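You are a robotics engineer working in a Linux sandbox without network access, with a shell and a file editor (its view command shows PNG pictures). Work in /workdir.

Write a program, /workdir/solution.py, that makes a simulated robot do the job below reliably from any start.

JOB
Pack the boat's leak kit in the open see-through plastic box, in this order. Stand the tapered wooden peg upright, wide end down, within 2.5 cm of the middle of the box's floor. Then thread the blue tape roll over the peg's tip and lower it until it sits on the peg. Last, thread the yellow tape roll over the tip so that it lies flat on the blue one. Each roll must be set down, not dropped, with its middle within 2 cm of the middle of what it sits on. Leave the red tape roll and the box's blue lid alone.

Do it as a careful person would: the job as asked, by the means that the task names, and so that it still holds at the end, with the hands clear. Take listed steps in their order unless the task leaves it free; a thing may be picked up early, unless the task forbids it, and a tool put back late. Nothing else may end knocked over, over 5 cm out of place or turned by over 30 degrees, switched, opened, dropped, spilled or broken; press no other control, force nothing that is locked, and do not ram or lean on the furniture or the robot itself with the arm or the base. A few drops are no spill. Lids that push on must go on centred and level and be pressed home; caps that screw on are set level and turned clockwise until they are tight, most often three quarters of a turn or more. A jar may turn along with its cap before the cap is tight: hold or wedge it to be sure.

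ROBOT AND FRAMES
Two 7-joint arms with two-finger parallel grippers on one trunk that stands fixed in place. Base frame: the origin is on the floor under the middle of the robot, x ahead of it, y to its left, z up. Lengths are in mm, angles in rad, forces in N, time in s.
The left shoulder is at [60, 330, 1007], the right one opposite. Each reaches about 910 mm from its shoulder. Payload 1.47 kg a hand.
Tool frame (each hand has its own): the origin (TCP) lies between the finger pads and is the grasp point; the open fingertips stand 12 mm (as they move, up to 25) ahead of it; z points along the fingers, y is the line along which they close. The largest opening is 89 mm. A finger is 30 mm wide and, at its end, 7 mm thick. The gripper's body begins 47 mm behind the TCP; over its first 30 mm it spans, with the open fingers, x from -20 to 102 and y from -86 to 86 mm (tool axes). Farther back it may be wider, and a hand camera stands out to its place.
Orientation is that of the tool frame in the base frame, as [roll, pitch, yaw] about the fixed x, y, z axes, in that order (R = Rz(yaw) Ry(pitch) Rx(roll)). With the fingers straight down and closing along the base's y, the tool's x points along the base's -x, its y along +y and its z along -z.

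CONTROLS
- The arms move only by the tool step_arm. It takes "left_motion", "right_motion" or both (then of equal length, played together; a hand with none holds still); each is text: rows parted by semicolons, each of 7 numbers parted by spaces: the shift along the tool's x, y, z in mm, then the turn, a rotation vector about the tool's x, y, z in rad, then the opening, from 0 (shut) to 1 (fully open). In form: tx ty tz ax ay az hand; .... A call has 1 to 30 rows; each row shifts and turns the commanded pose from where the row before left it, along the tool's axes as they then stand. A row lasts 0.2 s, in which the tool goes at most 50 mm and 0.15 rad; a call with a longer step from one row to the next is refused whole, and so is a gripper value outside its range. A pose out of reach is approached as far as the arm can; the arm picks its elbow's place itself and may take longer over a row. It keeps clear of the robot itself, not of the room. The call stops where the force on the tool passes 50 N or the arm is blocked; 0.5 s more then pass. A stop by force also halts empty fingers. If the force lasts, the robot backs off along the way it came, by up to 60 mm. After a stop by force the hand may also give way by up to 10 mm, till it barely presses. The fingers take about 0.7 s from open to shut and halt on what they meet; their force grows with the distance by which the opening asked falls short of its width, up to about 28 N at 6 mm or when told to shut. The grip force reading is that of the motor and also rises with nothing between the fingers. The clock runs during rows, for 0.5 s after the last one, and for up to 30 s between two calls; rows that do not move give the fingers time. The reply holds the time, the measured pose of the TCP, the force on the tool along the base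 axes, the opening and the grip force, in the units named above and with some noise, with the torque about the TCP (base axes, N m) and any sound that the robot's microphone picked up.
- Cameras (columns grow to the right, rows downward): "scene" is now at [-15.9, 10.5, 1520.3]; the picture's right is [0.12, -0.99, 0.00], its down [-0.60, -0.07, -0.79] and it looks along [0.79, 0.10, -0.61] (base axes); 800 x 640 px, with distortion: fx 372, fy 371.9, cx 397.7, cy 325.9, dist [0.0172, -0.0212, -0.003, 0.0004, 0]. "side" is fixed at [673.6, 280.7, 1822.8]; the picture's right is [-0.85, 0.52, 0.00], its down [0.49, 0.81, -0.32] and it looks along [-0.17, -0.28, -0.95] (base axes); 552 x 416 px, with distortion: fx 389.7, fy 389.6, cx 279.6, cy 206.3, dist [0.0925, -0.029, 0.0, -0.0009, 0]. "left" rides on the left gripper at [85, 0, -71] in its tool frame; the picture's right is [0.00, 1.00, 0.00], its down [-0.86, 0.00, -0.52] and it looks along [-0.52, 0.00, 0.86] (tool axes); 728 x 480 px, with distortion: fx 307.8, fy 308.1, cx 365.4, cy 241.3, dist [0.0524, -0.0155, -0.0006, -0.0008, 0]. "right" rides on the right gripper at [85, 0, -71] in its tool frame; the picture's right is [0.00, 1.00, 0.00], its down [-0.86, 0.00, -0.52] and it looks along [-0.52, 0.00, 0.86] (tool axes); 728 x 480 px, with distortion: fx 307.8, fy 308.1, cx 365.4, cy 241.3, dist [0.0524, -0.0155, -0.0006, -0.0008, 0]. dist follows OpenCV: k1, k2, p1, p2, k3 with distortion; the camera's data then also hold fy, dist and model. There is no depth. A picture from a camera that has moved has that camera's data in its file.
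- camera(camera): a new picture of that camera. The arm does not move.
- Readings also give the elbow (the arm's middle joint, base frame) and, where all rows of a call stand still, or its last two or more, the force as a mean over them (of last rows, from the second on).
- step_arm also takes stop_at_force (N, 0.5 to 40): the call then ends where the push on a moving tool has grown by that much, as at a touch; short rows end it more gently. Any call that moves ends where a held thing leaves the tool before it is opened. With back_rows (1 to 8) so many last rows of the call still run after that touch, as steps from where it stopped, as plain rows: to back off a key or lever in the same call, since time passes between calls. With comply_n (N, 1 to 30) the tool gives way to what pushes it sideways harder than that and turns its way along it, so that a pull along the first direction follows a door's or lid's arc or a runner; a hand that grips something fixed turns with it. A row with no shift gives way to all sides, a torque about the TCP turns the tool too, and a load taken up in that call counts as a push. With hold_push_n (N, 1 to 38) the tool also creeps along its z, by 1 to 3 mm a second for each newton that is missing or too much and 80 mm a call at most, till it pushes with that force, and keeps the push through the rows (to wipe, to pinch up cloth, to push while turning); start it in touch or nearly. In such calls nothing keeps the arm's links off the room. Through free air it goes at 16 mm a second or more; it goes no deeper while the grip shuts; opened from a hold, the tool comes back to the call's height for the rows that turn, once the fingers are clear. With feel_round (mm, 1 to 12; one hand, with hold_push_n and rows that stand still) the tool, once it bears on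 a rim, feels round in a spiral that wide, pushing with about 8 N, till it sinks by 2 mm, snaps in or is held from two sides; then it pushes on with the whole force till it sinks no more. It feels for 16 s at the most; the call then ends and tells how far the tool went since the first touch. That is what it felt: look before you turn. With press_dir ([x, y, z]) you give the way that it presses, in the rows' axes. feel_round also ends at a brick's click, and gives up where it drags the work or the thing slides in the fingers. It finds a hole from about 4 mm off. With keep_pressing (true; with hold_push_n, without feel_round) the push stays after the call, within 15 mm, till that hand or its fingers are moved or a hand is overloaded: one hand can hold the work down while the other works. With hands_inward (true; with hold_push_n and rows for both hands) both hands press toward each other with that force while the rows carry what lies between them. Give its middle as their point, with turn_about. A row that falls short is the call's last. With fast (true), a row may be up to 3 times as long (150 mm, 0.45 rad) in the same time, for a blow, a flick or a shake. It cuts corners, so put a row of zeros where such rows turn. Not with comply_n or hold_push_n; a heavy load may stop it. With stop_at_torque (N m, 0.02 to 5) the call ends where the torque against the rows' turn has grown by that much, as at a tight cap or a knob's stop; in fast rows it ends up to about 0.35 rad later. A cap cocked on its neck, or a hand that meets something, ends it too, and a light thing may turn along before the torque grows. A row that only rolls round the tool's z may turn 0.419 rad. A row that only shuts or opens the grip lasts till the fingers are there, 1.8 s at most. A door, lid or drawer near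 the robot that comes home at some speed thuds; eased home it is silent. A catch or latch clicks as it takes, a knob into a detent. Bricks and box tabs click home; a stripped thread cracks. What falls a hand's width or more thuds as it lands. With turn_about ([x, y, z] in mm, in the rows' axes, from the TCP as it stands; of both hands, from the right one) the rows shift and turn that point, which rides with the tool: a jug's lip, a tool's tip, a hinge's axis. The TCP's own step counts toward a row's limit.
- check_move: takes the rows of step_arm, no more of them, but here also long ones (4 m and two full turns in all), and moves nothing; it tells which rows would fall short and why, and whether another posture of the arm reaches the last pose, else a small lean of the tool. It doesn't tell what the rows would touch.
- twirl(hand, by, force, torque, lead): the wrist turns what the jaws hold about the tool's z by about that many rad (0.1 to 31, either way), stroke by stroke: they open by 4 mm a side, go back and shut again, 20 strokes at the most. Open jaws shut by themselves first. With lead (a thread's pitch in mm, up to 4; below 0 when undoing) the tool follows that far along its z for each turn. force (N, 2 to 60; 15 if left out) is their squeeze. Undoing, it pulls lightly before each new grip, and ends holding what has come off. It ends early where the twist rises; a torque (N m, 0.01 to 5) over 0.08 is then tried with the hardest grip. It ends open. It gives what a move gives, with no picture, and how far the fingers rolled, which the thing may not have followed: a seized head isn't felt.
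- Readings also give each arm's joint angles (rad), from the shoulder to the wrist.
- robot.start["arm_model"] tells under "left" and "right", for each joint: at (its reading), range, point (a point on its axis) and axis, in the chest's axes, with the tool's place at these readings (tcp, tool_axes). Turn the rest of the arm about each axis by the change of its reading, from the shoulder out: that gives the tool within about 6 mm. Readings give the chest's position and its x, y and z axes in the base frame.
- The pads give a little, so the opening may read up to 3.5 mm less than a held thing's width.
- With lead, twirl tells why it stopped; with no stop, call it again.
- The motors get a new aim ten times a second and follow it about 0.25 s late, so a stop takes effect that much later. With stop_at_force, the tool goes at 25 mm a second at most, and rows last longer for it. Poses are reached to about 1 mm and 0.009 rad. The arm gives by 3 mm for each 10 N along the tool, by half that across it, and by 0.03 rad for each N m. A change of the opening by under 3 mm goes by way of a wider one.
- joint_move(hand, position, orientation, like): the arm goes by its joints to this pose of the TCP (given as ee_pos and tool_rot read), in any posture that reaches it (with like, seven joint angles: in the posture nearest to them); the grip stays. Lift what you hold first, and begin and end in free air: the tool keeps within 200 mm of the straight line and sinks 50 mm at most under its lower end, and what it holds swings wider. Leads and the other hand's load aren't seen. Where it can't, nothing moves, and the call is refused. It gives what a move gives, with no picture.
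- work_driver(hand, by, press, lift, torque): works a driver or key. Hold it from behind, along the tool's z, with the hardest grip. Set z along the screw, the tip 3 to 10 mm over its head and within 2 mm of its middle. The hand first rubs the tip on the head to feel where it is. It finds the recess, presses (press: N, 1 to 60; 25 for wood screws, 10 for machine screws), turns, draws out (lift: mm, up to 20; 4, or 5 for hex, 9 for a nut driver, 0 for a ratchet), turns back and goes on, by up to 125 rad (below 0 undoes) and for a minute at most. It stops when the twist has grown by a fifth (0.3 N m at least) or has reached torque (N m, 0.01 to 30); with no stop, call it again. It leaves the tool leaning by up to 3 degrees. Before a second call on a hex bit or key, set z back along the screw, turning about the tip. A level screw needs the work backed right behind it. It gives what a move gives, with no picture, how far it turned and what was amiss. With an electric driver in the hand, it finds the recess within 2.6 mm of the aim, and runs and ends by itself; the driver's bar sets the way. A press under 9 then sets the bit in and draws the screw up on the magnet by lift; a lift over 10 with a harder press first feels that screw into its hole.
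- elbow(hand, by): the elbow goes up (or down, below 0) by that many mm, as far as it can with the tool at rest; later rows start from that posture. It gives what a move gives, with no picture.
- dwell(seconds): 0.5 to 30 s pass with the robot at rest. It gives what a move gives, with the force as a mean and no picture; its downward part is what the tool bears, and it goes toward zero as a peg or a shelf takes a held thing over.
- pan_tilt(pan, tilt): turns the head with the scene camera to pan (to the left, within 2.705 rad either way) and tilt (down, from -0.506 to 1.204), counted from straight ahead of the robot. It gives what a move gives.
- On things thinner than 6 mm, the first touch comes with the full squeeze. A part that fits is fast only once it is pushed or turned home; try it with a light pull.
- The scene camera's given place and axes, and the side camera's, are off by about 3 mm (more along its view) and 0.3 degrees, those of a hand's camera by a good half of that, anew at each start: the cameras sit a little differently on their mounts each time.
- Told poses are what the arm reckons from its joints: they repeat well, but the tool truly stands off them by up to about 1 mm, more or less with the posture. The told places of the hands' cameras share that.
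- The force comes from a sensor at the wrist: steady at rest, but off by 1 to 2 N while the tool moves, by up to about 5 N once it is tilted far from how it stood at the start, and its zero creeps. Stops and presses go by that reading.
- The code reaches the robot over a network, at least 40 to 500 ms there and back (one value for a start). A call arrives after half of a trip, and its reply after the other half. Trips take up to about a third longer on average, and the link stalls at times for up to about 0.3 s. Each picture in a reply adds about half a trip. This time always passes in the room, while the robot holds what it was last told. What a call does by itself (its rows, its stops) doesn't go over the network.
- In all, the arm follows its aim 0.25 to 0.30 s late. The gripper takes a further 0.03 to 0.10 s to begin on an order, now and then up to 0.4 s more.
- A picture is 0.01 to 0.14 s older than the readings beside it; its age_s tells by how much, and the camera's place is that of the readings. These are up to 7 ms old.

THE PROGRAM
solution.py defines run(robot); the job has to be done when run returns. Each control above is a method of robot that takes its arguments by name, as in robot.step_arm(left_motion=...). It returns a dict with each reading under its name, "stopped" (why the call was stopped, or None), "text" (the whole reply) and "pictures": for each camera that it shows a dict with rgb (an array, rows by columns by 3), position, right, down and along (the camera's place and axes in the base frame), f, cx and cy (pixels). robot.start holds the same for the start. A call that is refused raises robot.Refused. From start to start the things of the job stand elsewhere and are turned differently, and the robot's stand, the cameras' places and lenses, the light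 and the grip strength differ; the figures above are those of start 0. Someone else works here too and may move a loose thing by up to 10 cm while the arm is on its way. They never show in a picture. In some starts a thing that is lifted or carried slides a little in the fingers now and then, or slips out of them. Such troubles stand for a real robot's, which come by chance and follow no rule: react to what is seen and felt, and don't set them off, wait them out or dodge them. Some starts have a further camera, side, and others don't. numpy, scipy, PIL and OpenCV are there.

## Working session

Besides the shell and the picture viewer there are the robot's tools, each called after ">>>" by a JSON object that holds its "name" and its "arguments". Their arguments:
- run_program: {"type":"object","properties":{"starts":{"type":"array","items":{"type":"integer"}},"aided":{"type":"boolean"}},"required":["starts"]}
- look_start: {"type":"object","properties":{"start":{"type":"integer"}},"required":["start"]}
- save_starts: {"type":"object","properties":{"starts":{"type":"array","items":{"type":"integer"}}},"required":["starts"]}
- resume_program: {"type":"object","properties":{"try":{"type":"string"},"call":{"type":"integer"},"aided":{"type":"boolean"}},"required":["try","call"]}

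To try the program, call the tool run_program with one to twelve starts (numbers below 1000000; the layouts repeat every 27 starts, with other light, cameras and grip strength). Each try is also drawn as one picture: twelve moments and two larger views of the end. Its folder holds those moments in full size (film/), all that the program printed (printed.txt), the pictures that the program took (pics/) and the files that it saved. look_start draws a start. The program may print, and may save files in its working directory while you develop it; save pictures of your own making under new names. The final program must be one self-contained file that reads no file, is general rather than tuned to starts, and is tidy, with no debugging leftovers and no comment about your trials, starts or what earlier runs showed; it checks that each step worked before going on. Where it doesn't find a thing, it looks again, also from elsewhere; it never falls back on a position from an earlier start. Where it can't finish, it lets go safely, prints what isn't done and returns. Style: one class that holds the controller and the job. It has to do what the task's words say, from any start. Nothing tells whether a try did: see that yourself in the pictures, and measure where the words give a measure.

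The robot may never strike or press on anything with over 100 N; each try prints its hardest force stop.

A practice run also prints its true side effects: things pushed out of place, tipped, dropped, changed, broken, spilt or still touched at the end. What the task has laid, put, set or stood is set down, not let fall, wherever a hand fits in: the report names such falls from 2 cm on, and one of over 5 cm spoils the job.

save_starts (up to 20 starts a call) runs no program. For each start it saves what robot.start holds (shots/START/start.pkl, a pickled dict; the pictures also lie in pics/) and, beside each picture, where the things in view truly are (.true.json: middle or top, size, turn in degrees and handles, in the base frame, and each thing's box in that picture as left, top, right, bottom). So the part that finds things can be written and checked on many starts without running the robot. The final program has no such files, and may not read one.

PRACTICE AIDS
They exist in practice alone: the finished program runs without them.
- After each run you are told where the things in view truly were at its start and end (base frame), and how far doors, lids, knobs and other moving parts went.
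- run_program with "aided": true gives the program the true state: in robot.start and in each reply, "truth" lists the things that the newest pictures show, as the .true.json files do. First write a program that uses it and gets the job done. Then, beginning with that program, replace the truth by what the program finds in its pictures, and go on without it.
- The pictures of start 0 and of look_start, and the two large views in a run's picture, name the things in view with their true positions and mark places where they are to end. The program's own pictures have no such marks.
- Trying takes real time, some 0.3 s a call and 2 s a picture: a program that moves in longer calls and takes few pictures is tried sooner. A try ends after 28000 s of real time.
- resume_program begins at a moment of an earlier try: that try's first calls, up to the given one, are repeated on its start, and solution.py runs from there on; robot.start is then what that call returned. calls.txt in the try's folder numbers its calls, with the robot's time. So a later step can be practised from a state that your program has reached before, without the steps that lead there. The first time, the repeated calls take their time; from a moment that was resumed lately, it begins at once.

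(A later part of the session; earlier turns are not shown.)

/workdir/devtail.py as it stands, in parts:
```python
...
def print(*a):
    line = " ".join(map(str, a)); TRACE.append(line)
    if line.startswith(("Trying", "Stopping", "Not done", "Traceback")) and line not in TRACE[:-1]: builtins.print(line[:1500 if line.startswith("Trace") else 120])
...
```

>>> {"name": "run_program", "arguments": {"starts": [2001,2104,2207,2310,2413,2516,2619,2722,2825,2928], "aided": false}}

```text
start 2001: the program ran to its end; ended at 206 s after 85 calls; force stops 0; side effects: none; picture: runs/013_start2001/film.png
truly, at the start (base frame, mm): softwood bung middle [642.0, 47.0, 947.0], turned -61.0 degrees; blue box top [636.0, -125.0, 914.0], turned -81.0 degrees; insulating tape roll middle [728.0, 302.0, 919.0], turned 27.0 degrees; insulating tape roll middle [714.0, 199.0, 919.0], turned 55.0 degrees; food box middle [636.0, -125.0, 944.0], turned -81.0 degrees; upper basket key middle [736.0, -115.0, 1180.0], slid to -0.0 (shut 0.0, open 3.0); lower basket key middle [736.0, -115.0, 1070.0], slid to -0.0 (shut 0.0, open 3.0); air fryer heat dial middle [724.0, -115.0, 985.0], turned to 140.0 degrees (shut 0.0, open 210.0); insulating tape roll middle [630.0, 300.0, 919.0], turned -90.0 degrees; upper air fryer drawer middle [810.0, 22.0, 1179.0], slid to 0.0 (shut 0.0, open 220.0)
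truly, at the end (base frame, mm): softwood bung middle [637.0, -123.0, 951.0], turned -52.0 degrees; blue box top [636.0, -125.0, 914.0], turned -81.0 degrees; insulating tape roll middle [637.0, -123.0, 961.0], turned -18.0 degrees; insulating tape roll middle [637.0, -121.0, 979.0], turned 55.0 degrees; insulating tape roll middle [630.0, 300.0, 919.0], turned -90.0 degrees; food box middle [636.0, -125.0, 944.0], turned -81.0 degrees; upper basket key middle [736.0, -115.0, 1180.0], slid to -0.0 (shut 0.0, open 3.0); microwave door middle [658.0, -544.0, 1222.0], turned to 0.0 degrees (shut 0.0, open 100.0); lower basket key middle [736.0, -115.0, 1070.0], slid to -0.0 (shut 0.0, open 3.0); air fryer heat dial middle [724.0, -115.0, 985.0], turned to 140.0 degrees (shut 0.0, open 210.0); lid middle [700.0, 480.0, 915.0], turned -90.0 degrees
truly, parts that move: upper basket key slides from 0 (shut) to 3 (open) mm: -0 at the start, -0 to -0 on the way, -0 at the end; lower basket key slides from 0 (shut) to 3 (open) mm: -0 at the start, -0 to -0 on the way, -0 at the end; air fryer heat dial turns from 0 (shut) to 210 (open) degrees: 140 at the start, 140 to 140 on the way, 140 at the end; upper air fryer drawer slides from 0 (shut) to 220 (open) mm: 0 at the start, 0 to 0 on the way, 0 at the end; microwave door turns from 0 (shut) to 100 (open) degrees: 0 at the start, 0 to 0 on the way, 0 at the end; lower air fryer drawer slides from 0 (shut) to 220 (open) mm: 0 at the start, 0 to 0 on the way, 0 at the end; dry goods drawer slides from 0 (shut) to 450 (open) mm: 0 at the start, 0 to 0 on the way, 0 at the end

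start 2104: the program ran to its end; ended at 156 s after 65 calls; force stops 0; side effects: none; picture: runs/013_start2104/film.png
truly, at the start (base frame, mm): softwood bung middle [559.0, 139.0, 947.0], turned 92.0 degrees; blue box top [564.0, -216.0, 914.0], turned 92.0 degrees; insulating tape roll middle [552.0, 55.0, 919.0], turned 102.0 degrees; insulating tape roll middle [733.0, 166.0, 919.0], turned 101.0 degrees; upper basket key middle [686.0, -165.0, 1180.0], slid to -0.0 (shut 0.0, open 3.0); food box middle [564.0, -216.0, 944.0], turned 92.0 degrees; lower basket key middle [686.0, -165.0, 1070.0], slid to -0.0 (shut 0.0, open 3.0); insulating tape roll middle [580.0, 250.0, 919.0], turned -90.0 degrees; air fryer heat dial middle [674.0, -165.0, 985.0], turned to 140.0 degrees (shut 0.0, open 210.0); upper air fryer drawer middle [760.0, -28.0, 1179.0], slid to 0.0 (shut 0.0, open 220.0); lower air fryer drawer middle [760.0, -28.0, 995.0], slid to 0.0 (shut 0.0, open 220.0)
truly, at the end (base frame, mm): softwood bung middle [567.0, -217.0, 951.0], turned 52.0 degrees; blue box top [564.0, -216.0, 914.0], turned 92.0 degrees; insulating tape roll middle [567.0, -217.0, 961.0], turned 64.0 degrees; insulating tape roll middle [568.0, -217.0, 979.0], turned 101.0 degrees; food box middle [564.0, -216.0, 944.0], turned 92.0 degrees; insulating tape roll middle [580.0, 250.0, 919.0], turned -90.0 degrees; upper basket key middle [686.0, -165.0, 1180.0], slid to -0.0 (shut 0.0, open 3.0); lower basket key middle [686.0, -165.0, 1070.0], slid to -0.0 (shut 0.0, open 3.0); air fryer heat dial middle [674.0, -165.0, 985.0], turned to 140.0 degrees (shut 0.0, open 210.0); lid middle [650.0, 430.0, 915.0], turned -90.0 degrees; microwave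 door middle [608.0, -594.0, 1222.0], turned to 0.0 degrees (shut 0.0, open 100.0)
truly, parts that move: upper basket key slides from 0 (shut) to 3 (open) mm: -0 at the start, -0 to -0 on the way, -0 at the end; lower basket key slides from 0 (shut) to 3 (open) mm: -0 at the start, -0 to -0 on the way, -0 at the end; air fryer heat dial turns from 0 (shut) to 210 (open) degrees: 140 at the start, 140 to 140 on the way, 140 at the end; upper air fryer drawer slides from 0 (shut) to 220 (open) mm: 0 at the start, 0 to 0 on the way, 0 at the end; lower air fryer drawer slides from 0 (shut) to 220 (open) mm: 0 at the start, 0 to 0 on the way, 0 at the end; microwave door turns from 0 (shut) to 100 (open) degrees: 0 at the start, 0 to 0 on the way, 0 at the end; dry goods drawer slides from 0 (shut) to 450 (open) mm: 0 at the start, 0 to 0 on the way, 0 at the end

start 2207: the program ran to its end; ended at 183 s after 83 calls; force stops 0; side effects: none; picture: runs/013_start2207/film.png
truly, at the start (base frame, mm): softwood bung middle [637.0, 89.0, 947.0], turned -122.0 degrees; blue box top [595.0, -240.0, 914.0], turned -90.0 degrees; insulating tape roll middle [548.0, 116.0, 919.0], turned -39.0 degrees; insulating tape roll middle [731.0, 135.0, 919.0], turned 24.0 degrees; upper basket key middle [686.0, -165.0, 1180.0], slid to -0.0 (shut 0.0, open 3.0); lower basket key middle [686.0, -165.0, 1070.0], slid to -0.0 (shut 0.0, open 3.0); food box middle [595.0, -240.0, 944.0], turned -90.0 degrees; air fryer heat dial middle [674.0, -165.0, 985.0], turned to 140.0 degrees (shut 0.0, open 210.0); insulating tape roll middle [580.0, 250.0, 919.0], turned -90.0 degrees; upper air fryer drawer middle [760.0, -28.0, 1179.0], slid to 0.0 (shut 0.0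, open 220.0); lower air fryer drawer middle [760.0, -28.0, 995.0], slid to 0.0 (shut 0.0, open 220.0)
truly, at the end (base frame, mm): softwood bung middle [594.0, -241.0, 951.0], turned -141.0 degrees; blue box top [595.0, -240.0, 914.0], turned -90.0 degrees; insulating tape roll middle [594.0, -241.0, 961.0], turned -78.0 degrees; insulating tape roll middle [594.0, -241.0, 979.0], turned 49.0 degrees; insulating tape roll middle [580.0, 250.0, 919.0], turned -90.0 degrees; food box middle [595.0, -240.0, 944.0], turned -90.0 degrees; upper basket key middle [686.0, -165.0, 1180.0], slid to -0.0 (shut 0.0, open 3.0); lower basket key middle [686.0, -165.0, 1070.0], slid to -0.0 (shut 0.0, open 3.0); air fryer heat dial middle [674.0, -165.0, 985.0], turned to 140.0 degrees (shut 0.0, open 210.0); lid middle [650.0, 430.0, 915.0], turned -90.0 degrees; microwave door middle [608.0, -594.0, 1222.0], turned to 0.0 degrees (shut 0.0, open 100.0)
truly, parts that move: upper basket key slides from 0 (shut) to 3 (open) mm: -0 at the start, -0 to -0 on the way, -0 at the end; lower basket key slides from 0 (shut) to 3 (open) mm: -0 at the start, -0 to -0 on the way, -0 at the end; air fryer heat dial turns from 0 (shut) to 210 (open) degrees: 140 at the start, 140 to 140 on the way, 140 at the end; upper air fryer drawer slides from 0 (shut) to 220 (open) mm: 0 at the start, 0 to 0 on the way, 0 at the end; lower air fryer drawer slides from 0 (shut) to 220 (open) mm: 0 at the start, 0 to 0 on the way, 0 at the end; microwave door turns from 0 (shut) to 100 (open) degrees: 0 at the start, 0 to 0 on the way, 0 at the end; dry goods drawer slides from 0 (shut) to 450 (open) mm: 0 at the start, 0 to 0 on the way, 0 at the end; mug cupboard door turns from 0 (shut) to 100 (open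) degrees: 0 at the start, 0 to 0 on the way, 0 at the end

start 2310: the program ran to its end; ended at 256 s after 106 calls; force stops 0; side effects: none; picture: runs/013_start2310/film.png
truly, at the start (base frame, mm): softwood bung middle [769.0, 269.0, 947.0], turned 22.0 degrees; blue box top [645.0, -140.0, 914.0], turned -90.0 degrees; insulating tape roll middle [670.0, 47.0, 919.0], turned -36.0 degrees; insulating tape roll middle [791.0, 368.0, 919.0], turned -51.0 degrees; upper basket key middle [736.0, -65.0, 1180.0], slid to -0.0 (shut 0.0, open 3.0); lower basket key middle [736.0, -65.0, 1070.0], slid to -0.0 (shut 0.0, open 3.0); food box middle [645.0, -140.0, 944.0], turned -90.0 degrees; insulating tape roll middle [630.0, 350.0, 919.0], turned -90.0 degrees; air fryer heat dial middle [724.0, -65.0, 985.0], turned to 140.0 degrees (shut 0.0, open 210.0); upper air fryer drawer middle [810.0, 72.0, 1179.0], slid to 0.0 (shut 0.0, open 220.0)
truly, at the end (base frame, mm): softwood bung middle [646.0, -136.0, 951.0], turned 22.0 degrees; blue box top [645.0, -140.0, 914.0], turned -90.0 degrees; insulating tape roll middle [646.0, -136.0, 961.0], turned -49.0 degrees; insulating tape roll middle [647.0, -135.0, 979.0], turned -101.0 degrees; insulating tape roll middle [630.0, 350.0, 919.0], turned -90.0 degrees; food box middle [645.0, -140.0, 944.0], turned -90.0 degrees; upper basket key middle [736.0, -65.0, 1180.0], slid to -0.0 (shut 0.0, open 3.0); lower basket key middle [736.0, -65.0, 1070.0], slid to -0.0 (shut 0.0, open 3.0); microwave door middle [658.0, -494.0, 1222.0], turned to 0.0 degrees (shut 0.0, open 100.0); air fryer heat dial middle [724.0, -65.0, 985.0], turned to 140.0 degrees (shut 0.0, open 210.0); lid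 middle [700.0, 530.0, 915.0], turned -90.0 degrees
truly, parts that move: upper basket key slides from 0 (shut) to 3 (open) mm: -0 at the start, -0 to -0 on the way, -0 at the end; lower basket key slides from 0 (shut) to 3 (open) mm: -0 at the start, -0 to -0 on the way, -0 at the end; air fryer heat dial turns from 0 (shut) to 210 (open) degrees: 140 at the start, 140 to 140 on the way, 140 at the end; upper air fryer drawer slides from 0 (shut) to 220 (open) mm: 0 at the start, 0 to 0 on the way, 0 at the end; microwave door turns from 0 (shut) to 100 (open) degrees: 0 at the start, 0 to 0 on the way, 0 at the end; lower air fryer drawer slides from 0 (shut) to 220 (open) mm: 0 at the start, 0 to 0 on the way, 0 at the end; dry goods drawer slides from 0 (shut) to 450 (open) mm: 0 at the start, 0 to 0 on the way, 0 at the end; mug cupboard door turns from 0 (shut) to 100 (open) degrees: 0 at the start, 0 to 0 on the way, 0 at the end

start 2413: the program ran to its end; ended at 417 s after 189 calls; force stops 0; side effects: none; picture: runs/013_start2413/film.png
truly, at the start (base frame, mm): softwood bung middle [698.0, -83.0, 947.0], turned -31.0 degrees; blue box top [643.0, -285.0, 914.0], turned 179.0 degrees; insulating tape roll middle [748.0, 254.0, 919.0], turned 73.0 degrees; insulating tape roll middle [846.0, 244.0, 919.0], turned -75.0 degrees; upper basket key middle [736.0, -165.0, 1180.0], slid to -0.0 (shut 0.0, open 3.0); insulating tape roll middle [630.0, 250.0, 919.0], turned -90.0 degrees; lower basket key middle [736.0, -165.0, 1070.0], slid to -0.0 (shut 0.0, open 3.0); food box middle [643.0, -285.0, 944.0], turned 179.0 degrees; air fryer heat dial middle [724.0, -165.0, 985.0], turned to 140.0 degrees (shut 0.0, open 210.0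)
truly, at the end (base frame, mm): softwood bung middle [638.0, -284.0, 951.0], turned -152.0 degrees; blue box top [643.0, -285.0, 914.0], turned 179.0 degrees; insulating tape roll middle [638.0, -284.0, 961.0], turned -63.0 degrees; insulating tape roll middle [639.0, -283.0, 979.0], turned -171.0 degrees; insulating tape roll middle [630.0, 250.0, 919.0], turned -90.0 degrees; food box middle [643.0, -285.0, 944.0], turned 179.0 degrees; upper basket key middle [736.0, -165.0, 1180.0], slid to -0.0 (shut 0.0, open 3.0); lower basket key middle [736.0, -165.0, 1070.0], slid to -0.0 (shut 0.0, open 3.0); air fryer heat dial middle [724.0, -165.0, 985.0], turned to 140.0 degrees (shut 0.0, open 210.0); lid middle [700.0, 430.0, 915.0], turned -90.0 degrees; microwave door middle [658.0, -594.0, 1222.0], turned to 0.0 degrees (shut 0.0, open 100.0)
truly, parts that move: upper basket key slides from 0 (shut) to 3 (open) mm: -0 at the start, -0 to -0 on the way, -0 at the end; lower basket key slides from 0 (shut) to 3 (open) mm: -0 at the start, -0 to -0 on the way, -0 at the end; air fryer heat dial turns from 0 (shut) to 210 (open) degrees: 140 at the start, 140 to 140 on the way, 140 at the end; microwave door turns from 0 (shut) to 100 (open) degrees: 0 at the start, 0 to 0 on the way, 0 at the end; upper air fryer drawer slides from 0 (shut) to 220 (open) mm: 0 at the start, 0 to 0 on the way, 0 at the end; lower air fryer drawer slides from 0 (shut) to 220 (open) mm: 0 at the start, 0 to 0 on the way, 0 at the end; microwave turntable turns from 0 (shut) to 90 (open) degrees: 0 at the start, 0 to 0 on the way, 0 at the end; mug cupboard door turns from 0 (shut) to 100 (open) degrees: 0 at the start, 0 to 0 on the way, 0 at the end
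Trying again: the hand has no room to set the yellow down
Trying again: the hand has no room to set the yellow down

start 2516: the program ran to its end; ended at 205 s after 83 calls; force stops 0; side effects: none; picture: runs/013_start2516/film.png
truly, at the start (base frame, mm): softwood bung middle [701.0, 92.0, 947.0], turned -154.0 degrees; blue box top [644.0, -89.0, 914.0], turned -89.0 degrees; insulating tape roll middle [619.0, 186.0, 919.0], turned 64.0 degrees; insulating tape roll middle [807.0, 274.0, 919.0], turned 153.0 degrees; food box middle [644.0, -89.0, 944.0], turned -89.0 degrees; upper basket key middle [736.0, -115.0, 1180.0], slid to -0.0 (shut 0.0, open 3.0); lower basket key middle [736.0, -115.0, 1070.0], slid to -0.0 (shut 0.0, open 3.0); air fryer heat dial middle [724.0, -115.0, 985.0], turned to 140.0 degrees (shut 0.0, open 210.0); insulating tape roll middle [630.0, 300.0, 919.0], turned -90.0 degrees; upper air fryer drawer middle [810.0, 22.0, 1179.0], slid to 0.0 (shut 0.0, open 220.0)
truly, at the end (base frame, mm): softwood bung middle [643.0, -88.0, 951.0], turned -133.0 degrees; blue box top [644.0, -89.0, 914.0], turned -89.0 degrees; insulating tape roll middle [643.0, -88.0, 961.0], turned 34.0 degrees; insulating tape roll middle [644.0, -87.0, 979.0], turned 119.0 degrees; insulating tape roll middle [630.0, 300.0, 919.0], turned -90.0 degrees; food box middle [644.0, -89.0, 944.0], turned -89.0 degrees; upper basket key middle [736.0, -115.0, 1180.0], slid to -0.0 (shut 0.0, open 3.0); microwave door middle [658.0, -544.0, 1222.0], turned to 0.0 degrees (shut 0.0, open 100.0); lower basket key middle [736.0, -115.0, 1070.0], slid to -0.0 (shut 0.0, open 3.0); air fryer heat dial middle [724.0, -115.0, 985.0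], turned to 140.0 degrees (shut 0.0, open 210.0); lid middle [700.0, 480.0, 915.0], turned -90.0 degrees
truly, parts that move: upper basket key slides from 0 (shut) to 3 (open) mm: -0 at the start, -0 to -0 on the way, -0 at the end; lower basket key slides from 0 (shut) to 3 (open) mm: -0 at the start, -0 to -0 on the way, -0 at the end; air fryer heat dial turns from 0 (shut) to 210 (open) degrees: 140 at the start, 140 to 140 on the way, 140 at the end; upper air fryer drawer slides from 0 (shut) to 220 (open) mm: 0 at the start, 0 to 0 on the way, 0 at the end; microwave door turns from 0 (shut) to 100 (open) degrees: 0 at the start, 0 to 0 on the way, 0 at the end; lower air fryer drawer slides from 0 (shut) to 220 (open) mm: 0 at the start, 0 to 0 on the way, 0 at the end; dry goods drawer slides from 0 (shut) to 450 (open) mm: 0 at the start, 0 to 0 on the way, 0 at the end

start 2619: the program ran to its end; ended at 197 s after 82 calls; force stops 0; side effects: none; picture: runs/013_start2619/film.png
truly, at the start (base frame, mm): softwood bung middle [644.0, 46.0, 947.0], turned 79.0 degrees; blue box top [627.0, -185.0, 914.0], turned 93.0 degrees; insulating tape roll middle [700.0, 214.0, 919.0], turned 77.0 degrees; insulating tape roll middle [807.0, 229.0, 919.0], turned -2.0 degrees; food box middle [627.0, -185.0, 944.0], turned 93.0 degrees; upper basket key middle [736.0, -115.0, 1180.0], slid to -0.0 (shut 0.0, open 3.0); lower basket key middle [736.0, -115.0, 1070.0], slid to -0.0 (shut 0.0, open 3.0); insulating tape roll middle [630.0, 300.0, 919.0], turned -90.0 degrees; air fryer heat dial middle [724.0, -115.0, 985.0], turned to 140.0 degrees (shut 0.0, open 210.0)
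truly, at the end (base frame, mm): softwood bung middle [629.0, -182.0, 951.0], turned 100.0 degrees; blue box top [627.0, -185.0, 914.0], turned 93.0 degrees; insulating tape roll middle [629.0, -182.0, 961.0], turned 58.0 degrees; insulating tape roll middle [629.0, -183.0, 979.0], turned -21.0 degrees; insulating tape roll middle [630.0, 300.0, 919.0], turned -90.0 degrees; food box middle [627.0, -185.0, 944.0], turned 93.0 degrees; upper basket key middle [736.0, -115.0, 1180.0], slid to -0.0 (shut 0.0, open 3.0); lower basket key middle [736.0, -115.0, 1070.0], slid to -0.0 (shut 0.0, open 3.0); microwave door middle [658.0, -544.0, 1222.0], turned to 0.0 degrees (shut 0.0, open 100.0); air fryer heat dial middle [724.0, -115.0, 985.0], turned to 140.0 degrees (shut 0.0, open 210.0); lid middle [700.0, 480.0, 915.0], turned -90.0 degrees
truly, parts that move: upper basket key slides from 0 (shut) to 3 (open) mm: -0 at the start, -0 to -0 on the way, -0 at the end; lower basket key slides from 0 (shut) to 3 (open) mm: -0 at the start, -0 to -0 on the way, -0 at the end; air fryer heat dial turns from 0 (shut) to 210 (open) degrees: 140 at the start, 140 to 140 on the way, 140 at the end; microwave door turns from 0 (shut) to 100 (open) degrees: 0 at the start, 0 to 0 on the way, 0 at the end; upper air fryer drawer slides from 0 (shut) to 220 (open) mm: 0 at the start, 0 to 0 on the way, 0 at the end; lower air fryer drawer slides from 0 (shut) to 220 (open) mm: 0 at the start, 0 to 0 on the way, 0 at the end; mug cupboard door turns from 0 (shut) to 100 (open) degrees: 0 at the start, 0 to 0 on the way, 0 at the end; dry goods drawer slides from 0 (shut) to 450 (open) mm: 0 at the start, 0 to 0 on the way, 0 at the end
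Trying again: the yellow is not between the fingers

start 2722: the program ran to its end; ended at 137 s after 67 calls; force stops 0; side effects: none; picture: runs/013_start2722/film.png
truly, at the start (base frame, mm): softwood bung middle [577.0, -37.0, 947.0], turned 18.0 degrees; blue box top [595.0, -190.0, 914.0], turned -90.0 degrees; insulating tape roll middle [600.0, 105.0, 919.0], turned 41.0 degrees; insulating tape roll middle [654.0, 299.0, 919.0], turned -3.0 degrees; upper basket key middle [686.0, -115.0, 1180.0], slid to -0.0 (shut 0.0, open 3.0); lower basket key middle [686.0, -115.0, 1070.0], slid to -0.0 (shut 0.0, open 3.0); food box middle [595.0, -190.0, 944.0], turned -90.0 degrees; air fryer heat dial middle [674.0, -115.0, 985.0], turned to 140.0 degrees (shut 0.0, open 210.0); insulating tape roll middle [580.0, 300.0, 919.0], turned -90.0 degrees; upper air fryer drawer middle [760.0, 22.0, 1179.0], slid to 0.0 (shut 0.0, open 220.0)
truly, at the end (base frame, mm): softwood bung middle [595.0, -189.0, 951.0], turned 58.0 degrees; blue box top [595.0, -190.0, 914.0], turned -90.0 degrees; insulating tape roll middle [595.0, -189.0, 961.0], turned 31.0 degrees; insulating tape roll middle [597.0, -188.0, 979.0], turned -33.0 degrees; insulating tape roll middle [580.0, 300.0, 919.0], turned -90.0 degrees; food box middle [595.0, -190.0, 944.0], turned -90.0 degrees; upper basket key middle [686.0, -115.0, 1180.0], slid to -0.0 (shut 0.0, open 3.0); lower basket key middle [686.0, -115.0, 1070.0], slid to -0.0 (shut 0.0, open 3.0); air fryer heat dial middle [674.0, -115.0, 985.0], turned to 140.0 degrees (shut 0.0, open 210.0); lid middle [650.0, 480.0, 915.0], turned -90.0 degrees; microwave door middle [608.0, -544.0, 1222.0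], turned to 0.0 degrees (shut 0.0, open 100.0)
truly, parts that move: upper basket key slides from 0 (shut) to 3 (open) mm: -0 at the start, -0 to -0 on the way, -0 at the end; lower basket key slides from 0 (shut) to 3 (open) mm: -0 at the start, -0 to -0 on the way, -0 at the end; air fryer heat dial turns from 0 (shut) to 210 (open) degrees: 140 at the start, 140 to 140 on the way, 140 at the end; upper air fryer drawer slides from 0 (shut) to 220 (open) mm: 0 at the start, 0 to 0 on the way, 0 at the end; microwave door turns from 0 (shut) to 100 (open) degrees: 0 at the start, 0 to 0 on the way, 0 at the end; lower air fryer drawer slides from 0 (shut) to 220 (open) mm: 0 at the start, 0 to 0 on the way, 0 at the end; dry goods drawer slides from 0 (shut) to 450 (open) mm: 0 at the start, 0 to 0 on the way, 0 at the end

start 2825: the program ran to its end; ended at 210 s after 93 calls; force stops 0; side effects: none; picture: runs/013_start2825/film.png
truly, at the start (base frame, mm): softwood bung middle [713.0, -2.0, 947.0], turned -20.0 degrees; blue box top [695.0, -240.0, 914.0], turned -90.0 degrees; insulating tape roll middle [711.0, -69.0, 919.0], turned -84.0 degrees; insulating tape roll middle [867.0, 229.0, 919.0], turned 166.0 degrees; insulating tape roll middle [680.0, 250.0, 919.0], turned -90.0 degrees; upper basket key middle [786.0, -165.0, 1180.0], slid to -0.0 (shut 0.0, open 3.0)
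truly, at the end (base frame, mm): softwood bung middle [701.0, -242.0, 951.0], turned -3.0 degrees; blue box top [695.0, -240.0, 914.0], turned -90.0 degrees; insulating tape roll middle [701.0, -243.0, 961.0], turned -84.0 degrees; insulating tape roll middle [701.0, -242.0, 979.0], turned 116.0 degrees; insulating tape roll middle [680.0, 250.0, 919.0], turned -90.0 degrees; food box middle [695.0, -240.0, 944.0], turned -90.0 degrees; microwave door middle [708.0, -594.0, 1222.0], turned to 0.0 degrees (shut 0.0, open 100.0); upper basket key middle [786.0, -165.0, 1180.0], slid to -0.0 (shut 0.0, open 3.0); lid middle [750.0, 430.0, 915.0], turned -90.0 degrees; lower basket key middle [786.0, -165.0, 1070.0], slid to -0.0 (shut 0.0, open 3.0)
truly, parts that move: upper basket key slides from 0 (shut) to 3 (open) mm: -0 at the start, -0 to -0 on the way, -0 at the end; microwave door turns from 0 (shut) to 100 (open) degrees: 0 at the start, 0 to 0 on the way, 0 at the end; lower basket key slides from 0 (shut) to 3 (open) mm: -0 at the start, -0 to -0 on the way, -0 at the end; air fryer heat dial turns from 0 (shut) to 210 (open) degrees: 140 at the start, 140 to 140 on the way, 140 at the end; upper air fryer drawer slides from 0 (shut) to 220 (open) mm: 0 at the start, 0 to 0 on the way, 0 at the end; lower air fryer drawer slides from 0 (shut) to 220 (open) mm: 0 at the start, 0 to 0 on the way, 0 at the end; dry goods drawer slides from 0 (shut) to 450 (open) mm: 0 at the start, 0 to 0 on the way, 0 at the end; mug cupboard door turns from 0 (shut) to 100 (open) degrees: 0 at the start, 0 to 0 on the way, 0 at the end

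start 2928: the program ran to its end; ended at 200 s after 89 calls; force stops 0; side effects: none; picture: runs/013_start2928/film.png
truly, at the start (base frame, mm): softwood bung middle [571.0, -89.0, 947.0], turned 77.0 degrees; blue box top [595.0, -240.0, 914.0], turned -90.0 degrees; insulating tape roll middle [691.0, 267.0, 919.0], turned 155.0 degrees; insulating tape roll middle [802.0, 181.0, 919.0], turned -68.0 degrees; upper basket key middle [686.0, -165.0, 1180.0], slid to -0.0 (shut 0.0, open 3.0); lower basket key middle [686.0, -165.0, 1070.0], slid to -0.0 (shut 0.0, open 3.0); food box middle [595.0, -240.0, 944.0], turned -90.0 degrees; insulating tape roll middle [580.0, 250.0, 919.0], turned -90.0 degrees; air fryer heat dial middle [674.0, -165.0, 985.0], turned to 140.0 degrees (shut 0.0, open 210.0); upper air fryer drawer middle [760.0, -28.0, 1179.0], slid to 0.0 (shut 0.0, open 220.0)
truly, at the end (base frame, mm): softwood bung middle [595.0, -240.0, 951.0], turned 125.0 degrees; blue box top [595.0, -240.0, 914.0], turned -90.0 degrees; insulating tape roll middle [595.0, -240.0, 961.0], turned 114.0 degrees; insulating tape roll middle [594.0, -239.0, 979.0], turned -101.0 degrees; insulating tape roll middle [580.0, 250.0, 919.0], turned -90.0 degrees; food box middle [595.0, -240.0, 944.0], turned -90.0 degrees; upper basket key middle [686.0, -165.0, 1180.0], slid to -0.0 (shut 0.0, open 3.0); lower basket key middle [686.0, -165.0, 1070.0], slid to -0.0 (shut 0.0, open 3.0); air fryer heat dial middle [674.0, -165.0, 985.0], turned to 140.0 degrees (shut 0.0, open 210.0); lid middle [650.0, 430.0, 915.0], turned -90.0 degrees; microwave door middle [608.0, -594.0, 1222.0], turned to 0.0 degrees (shut 0.0, open 100.0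)
truly, parts that move: upper basket key slides from 0 (shut) to 3 (open) mm: -0 at the start, -0 to -0 on the way, -0 at the end; lower basket key slides from 0 (shut) to 3 (open) mm: -0 at the start, -0 to -0 on the way, -0 at the end; air fryer heat dial turns from 0 (shut) to 210 (open) degrees: 140 at the start, 140 to 140 on the way, 140 at the end; upper air fryer drawer slides from 0 (shut) to 220 (open) mm: 0 at the start, 0 to 0 on the way, 0 at the end; microwave door turns from 0 (shut) to 100 (open) degrees: 0 at the start, 0 to 0 on the way, 0 at the end; lower air fryer drawer slides from 0 (shut) to 220 (open) mm: 0 at the start, 0 to 0 on the way, 0 at the end; mug cupboard door turns from 0 (shut) to 100 (open) degrees: 0 at the start, 0 to 0 on the way, 0 at the end; dry goods drawer slides from 0 (shut) to 450 (open) mm: 0 at the start, 0 to 0 on the way, 0 at the end
```

View /workdir/runs/013_start2413/film.png

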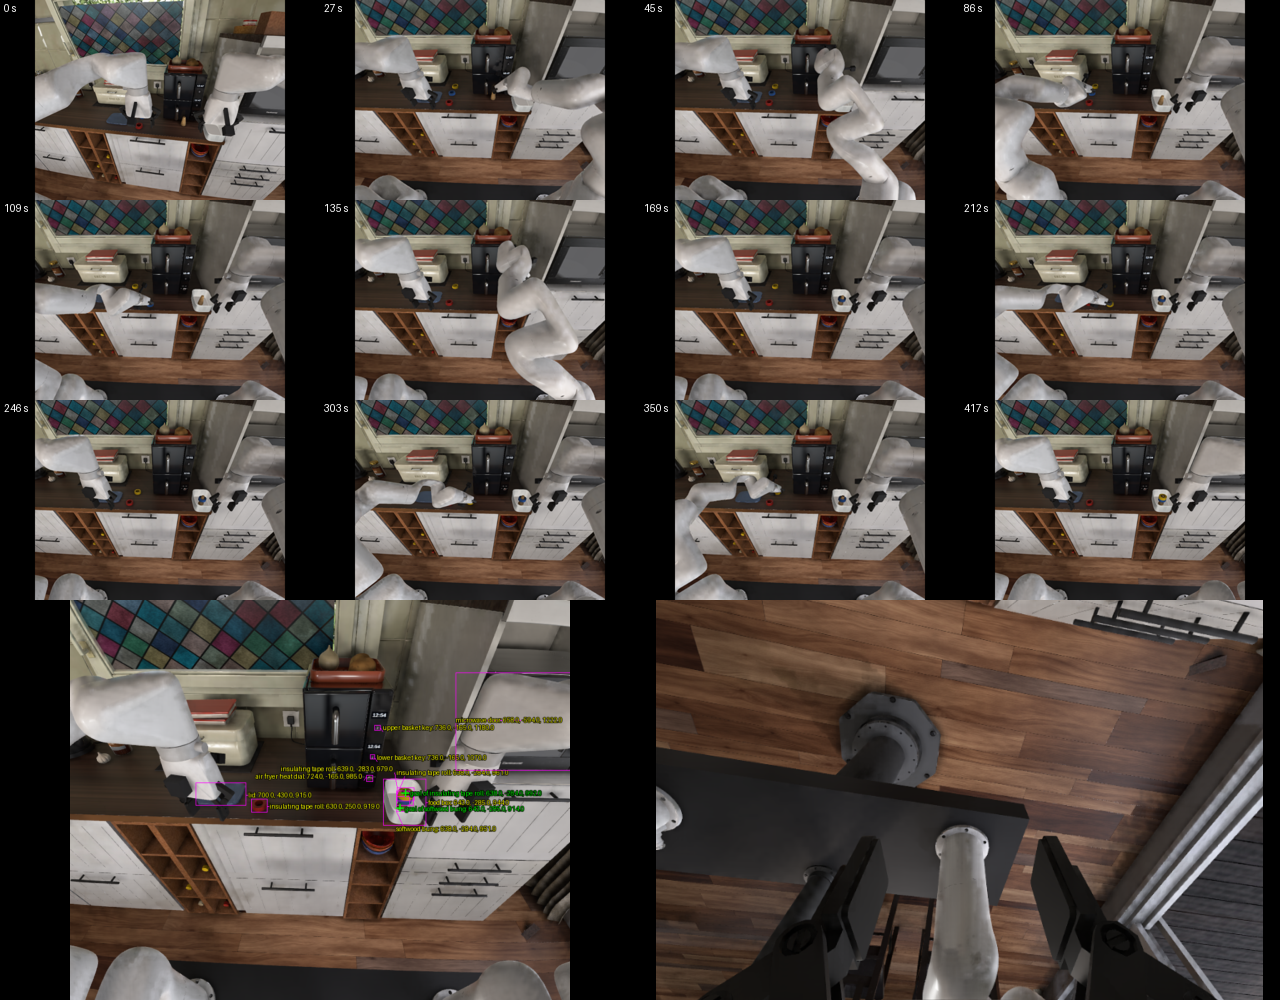

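```bash
cd /workdir && ls runs/013_start2413 runs/013_start2619/pics | head -100; cut -c1-160 runs/013_start2619/calls.txt | sed -n 40,90p; python -c "print(2413%27, 2619%27)"
```

```text
runs/013_start2413:
calls.txt
film
film.png
pics
printed.txt
solution.py

runs/013_start2619/pics:
000_left.json
000_left.png
000_right.json
000_right.png
000_scene.json
000_scene.png
000_side.json
000_side.png
006_scene.json
006_scene.png
008_right.json
008_right.png
011_right.json
011_right.png
015_right.json
015_right.png
018_scene.json
018_scene.png
021_right.json
021_right.png
023_right.json
023_right.png
033_right.json
033_right.png
036_right.json
036_right.png
040_right.json
040_right.png
043_scene.json
043_scene.png
046_right.json
046_right.png
048_right.json
048_right.png
057_right.json
057_right.png
061_left.json
061_left.png
063_left.json
063_left.png
067_left.json
067_left.png
073_right.json
073_right.png
076_scene.json
076_scene.png
078_left.json
078_left.png
081_left.json
081_left.png
084_left.json
084_left.png
088_scene.json
088_scene.png
090_left.json
090_left.png
093_left.json
093_left.png
101_left.json
101_left.png
40 100.6 s step_arm
41 103.7 s step_arm
42 105.0 s dwell
43 106.7 s step_arm
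44 108.7 s step_arm
45 109.0 s camera
46 119.7 s step_arm
47 123.0 s step_arm
48 123.3 s camera
49 125.7 s step_arm
50 126.1 s camera
51 128.8 s step_arm
52 132.4 s step_arm
53 132.7 s camera
54 135.0 s step_arm
55 138.5 s step_arm
56 141.6 s step_arm
57 141.9 s camera
58 145.5 s step_arm
59 146.8 s pan_tilt
60 147.1 s camera
61 151.0 s step_arm
62 151.4 s camera
63 156.3 s step_arm
64 156.6 s camera
65 159.6 s step_arm
66 163.1 s step_arm
67 163.4 s camera
68 165.5 s step_arm
69 167.2 s step_arm
70 167.5 s camera
71 174.7 s step_arm
72 175.1 s camera
73 177.3 s step_arm
74 177.7 s camera
75 179.5 s step_arm
76 182.1 s step_arm
77 185.8 s step_arm
78 187.3 s dwell
79 188.9 s step_arm
80 190.6 s step_arm
81 190.9 s camera
82 197.1 s step_arm
10 0
```

```bash
cd /workdir && python -c "
import cv2,numpy as np
d='runs/013_start2619/pics/'
im=[cv2.imread(d+n+'.png') for n in ('061_left','063_left','067_left','078_left','081_left','084_left')]
cv2.imwrite('viz/a.png',np.vstack([np.hstack(im[:2]),np.hstack(im[2:4]),np.hstack(im[4:])]))
"; cat runs/013_start2619/pics/067_left.json
```

```text
{"position": [808.8, 226.7, 1051.1], "right": [-0.3349, -0.9422, -0.0018], "down": [-0.9146, 0.3255, -0.2398], "along": [0.2266, -0.0786, -0.9709], "f": 307.8, "cx": 365.4, "cy": 241.3, "fy": 308.1, "dist": [0.0524, -0.0155, -0.0006, -0.0008, 0], "model": "radial", "age_s": 0.023}
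```

View /workdir/viz/a.png

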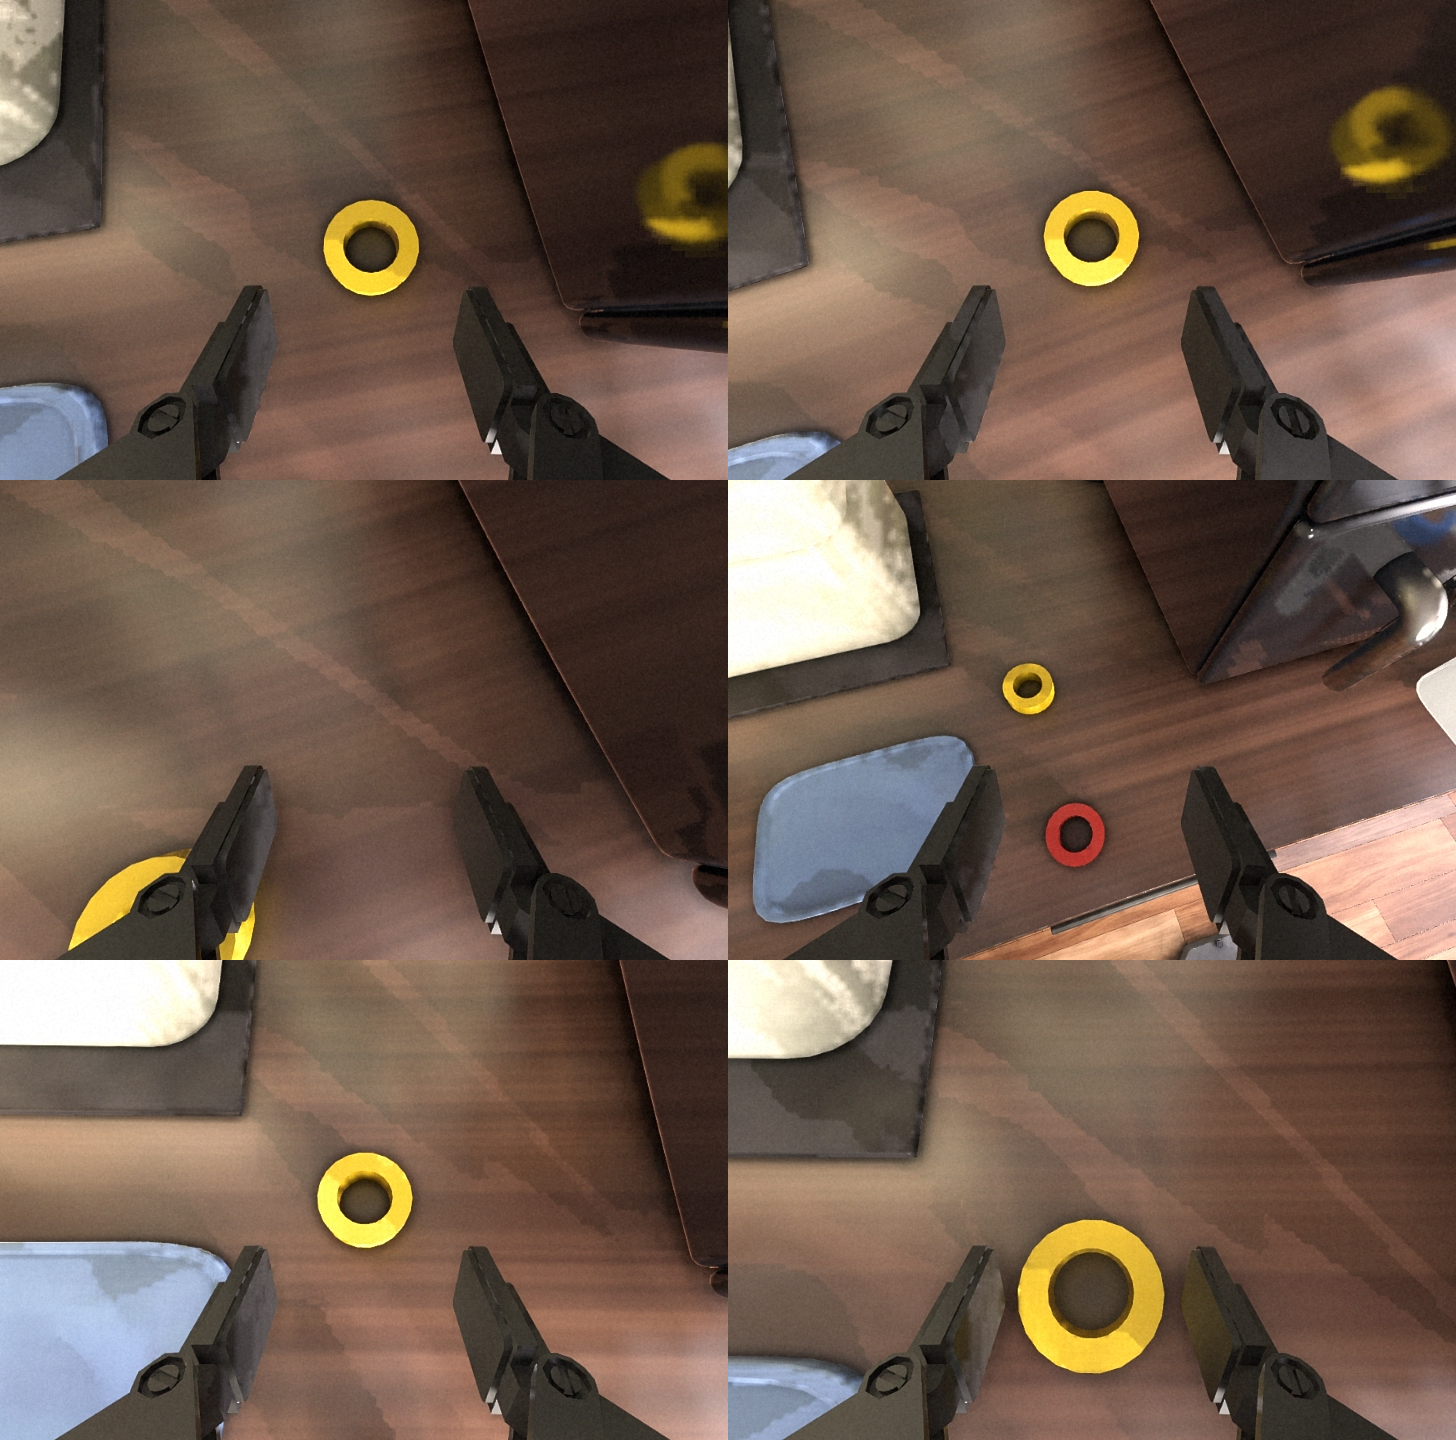

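```bash
cd /workdir && cat ed.py && cat main.py devtail.py > solution.py && python -c "import solution"
```

```text
def edit(pairs,f='main.py'):
    s=open(f).read()
    for a,b in pairs:
        if isinstance(a,tuple):
            assert s.count(a[0])==1,a; i=s.index(a[0]); j=s.index(a[1],i); s=s[:i]+b+s[j:]
        else:
            assert s.count(a)==1,(s.count(a),a); s=s.replace(a,b)
    open(f,'w').write(s)
    open('solution.py','w').write(open('main.py').read()+open('devtail.py').read())
```

>>> {"name": "run_program", "arguments": {"starts": [2413], "aided": true}}

```text
start 2413: the program ran to its end; ended at 168 s after 70 calls; force stops 0; side effects: none; picture: runs/014_start2413/film.png
truly, at the start (base frame, mm): softwood bung middle [698.0, -83.0, 947.0], turned -31.0 degrees; blue box top [643.0, -285.0, 914.0], turned 179.0 degrees; insulating tape roll middle [748.0, 254.0, 919.0], turned 73.0 degrees; insulating tape roll middle [846.0, 244.0, 919.0], turned -75.0 degrees; upper basket key middle [736.0, -165.0, 1180.0], slid to -0.0 (shut 0.0, open 3.0); insulating tape roll middle [630.0, 250.0, 919.0], turned -90.0 degrees; lower basket key middle [736.0, -165.0, 1070.0], slid to -0.0 (shut 0.0, open 3.0); food box middle [643.0, -285.0, 944.0], turned 179.0 degrees; air fryer heat dial middle [724.0, -165.0, 985.0], turned to 140.0 degrees (shut 0.0, open 210.0)
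truly, at the end (base frame, mm): softwood bung middle [640.0, -286.0, 951.0], turned -152.0 degrees; blue box top [643.0, -285.0, 914.0], turned 179.0 degrees; insulating tape roll middle [640.0, -286.0, 961.0], turned 35.0 degrees; insulating tape roll middle [641.0, -284.0, 979.0], turned -126.0 degrees; insulating tape roll middle [630.0, 250.0, 919.0], turned -90.0 degrees; food box middle [643.0, -285.0, 944.0], turned 179.0 degrees; upper basket key middle [736.0, -165.0, 1180.0], slid to -0.0 (shut 0.0, open 3.0); lower basket key middle [736.0, -165.0, 1070.0], slid to -0.0 (shut 0.0, open 3.0); air fryer heat dial middle [724.0, -165.0, 985.0], turned to 140.0 degrees (shut 0.0, open 210.0); lid middle [700.0, 430.0, 915.0], turned -90.0 degrees; microwave door middle [658.0, -594.0, 1222.0], turned to 0.0 degrees (shut 0.0, open 100.0)
truly, parts that move: upper basket key slides from 0 (shut) to 3 (open) mm: -0 at the start, -0 to -0 on the way, -0 at the end; lower basket key slides from 0 (shut) to 3 (open) mm: -0 at the start, -0 to -0 on the way, -0 at the end; air fryer heat dial turns from 0 (shut) to 210 (open) degrees: 140 at the start, 140 to 140 on the way, 140 at the end; microwave door turns from 0 (shut) to 100 (open) degrees: 0 at the start, 0 to 0 on the way, 0 at the end; upper air fryer drawer slides from 0 (shut) to 220 (open) mm: 0 at the start, 0 to 0 on the way, 0 at the end; lower air fryer drawer slides from 0 (shut) to 220 (open) mm: 0 at the start, 0 to 0 on the way, 0 at the end; microwave turntable turns from 0 (shut) to 90 (open) degrees: 0 at the start, 0 to 0 on the way, 0 at the end; mug cupboard door turns from 0 (shut) to 100 (open) degrees: 0 at the start, 0 to 0 on the way, 0 at the end
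```

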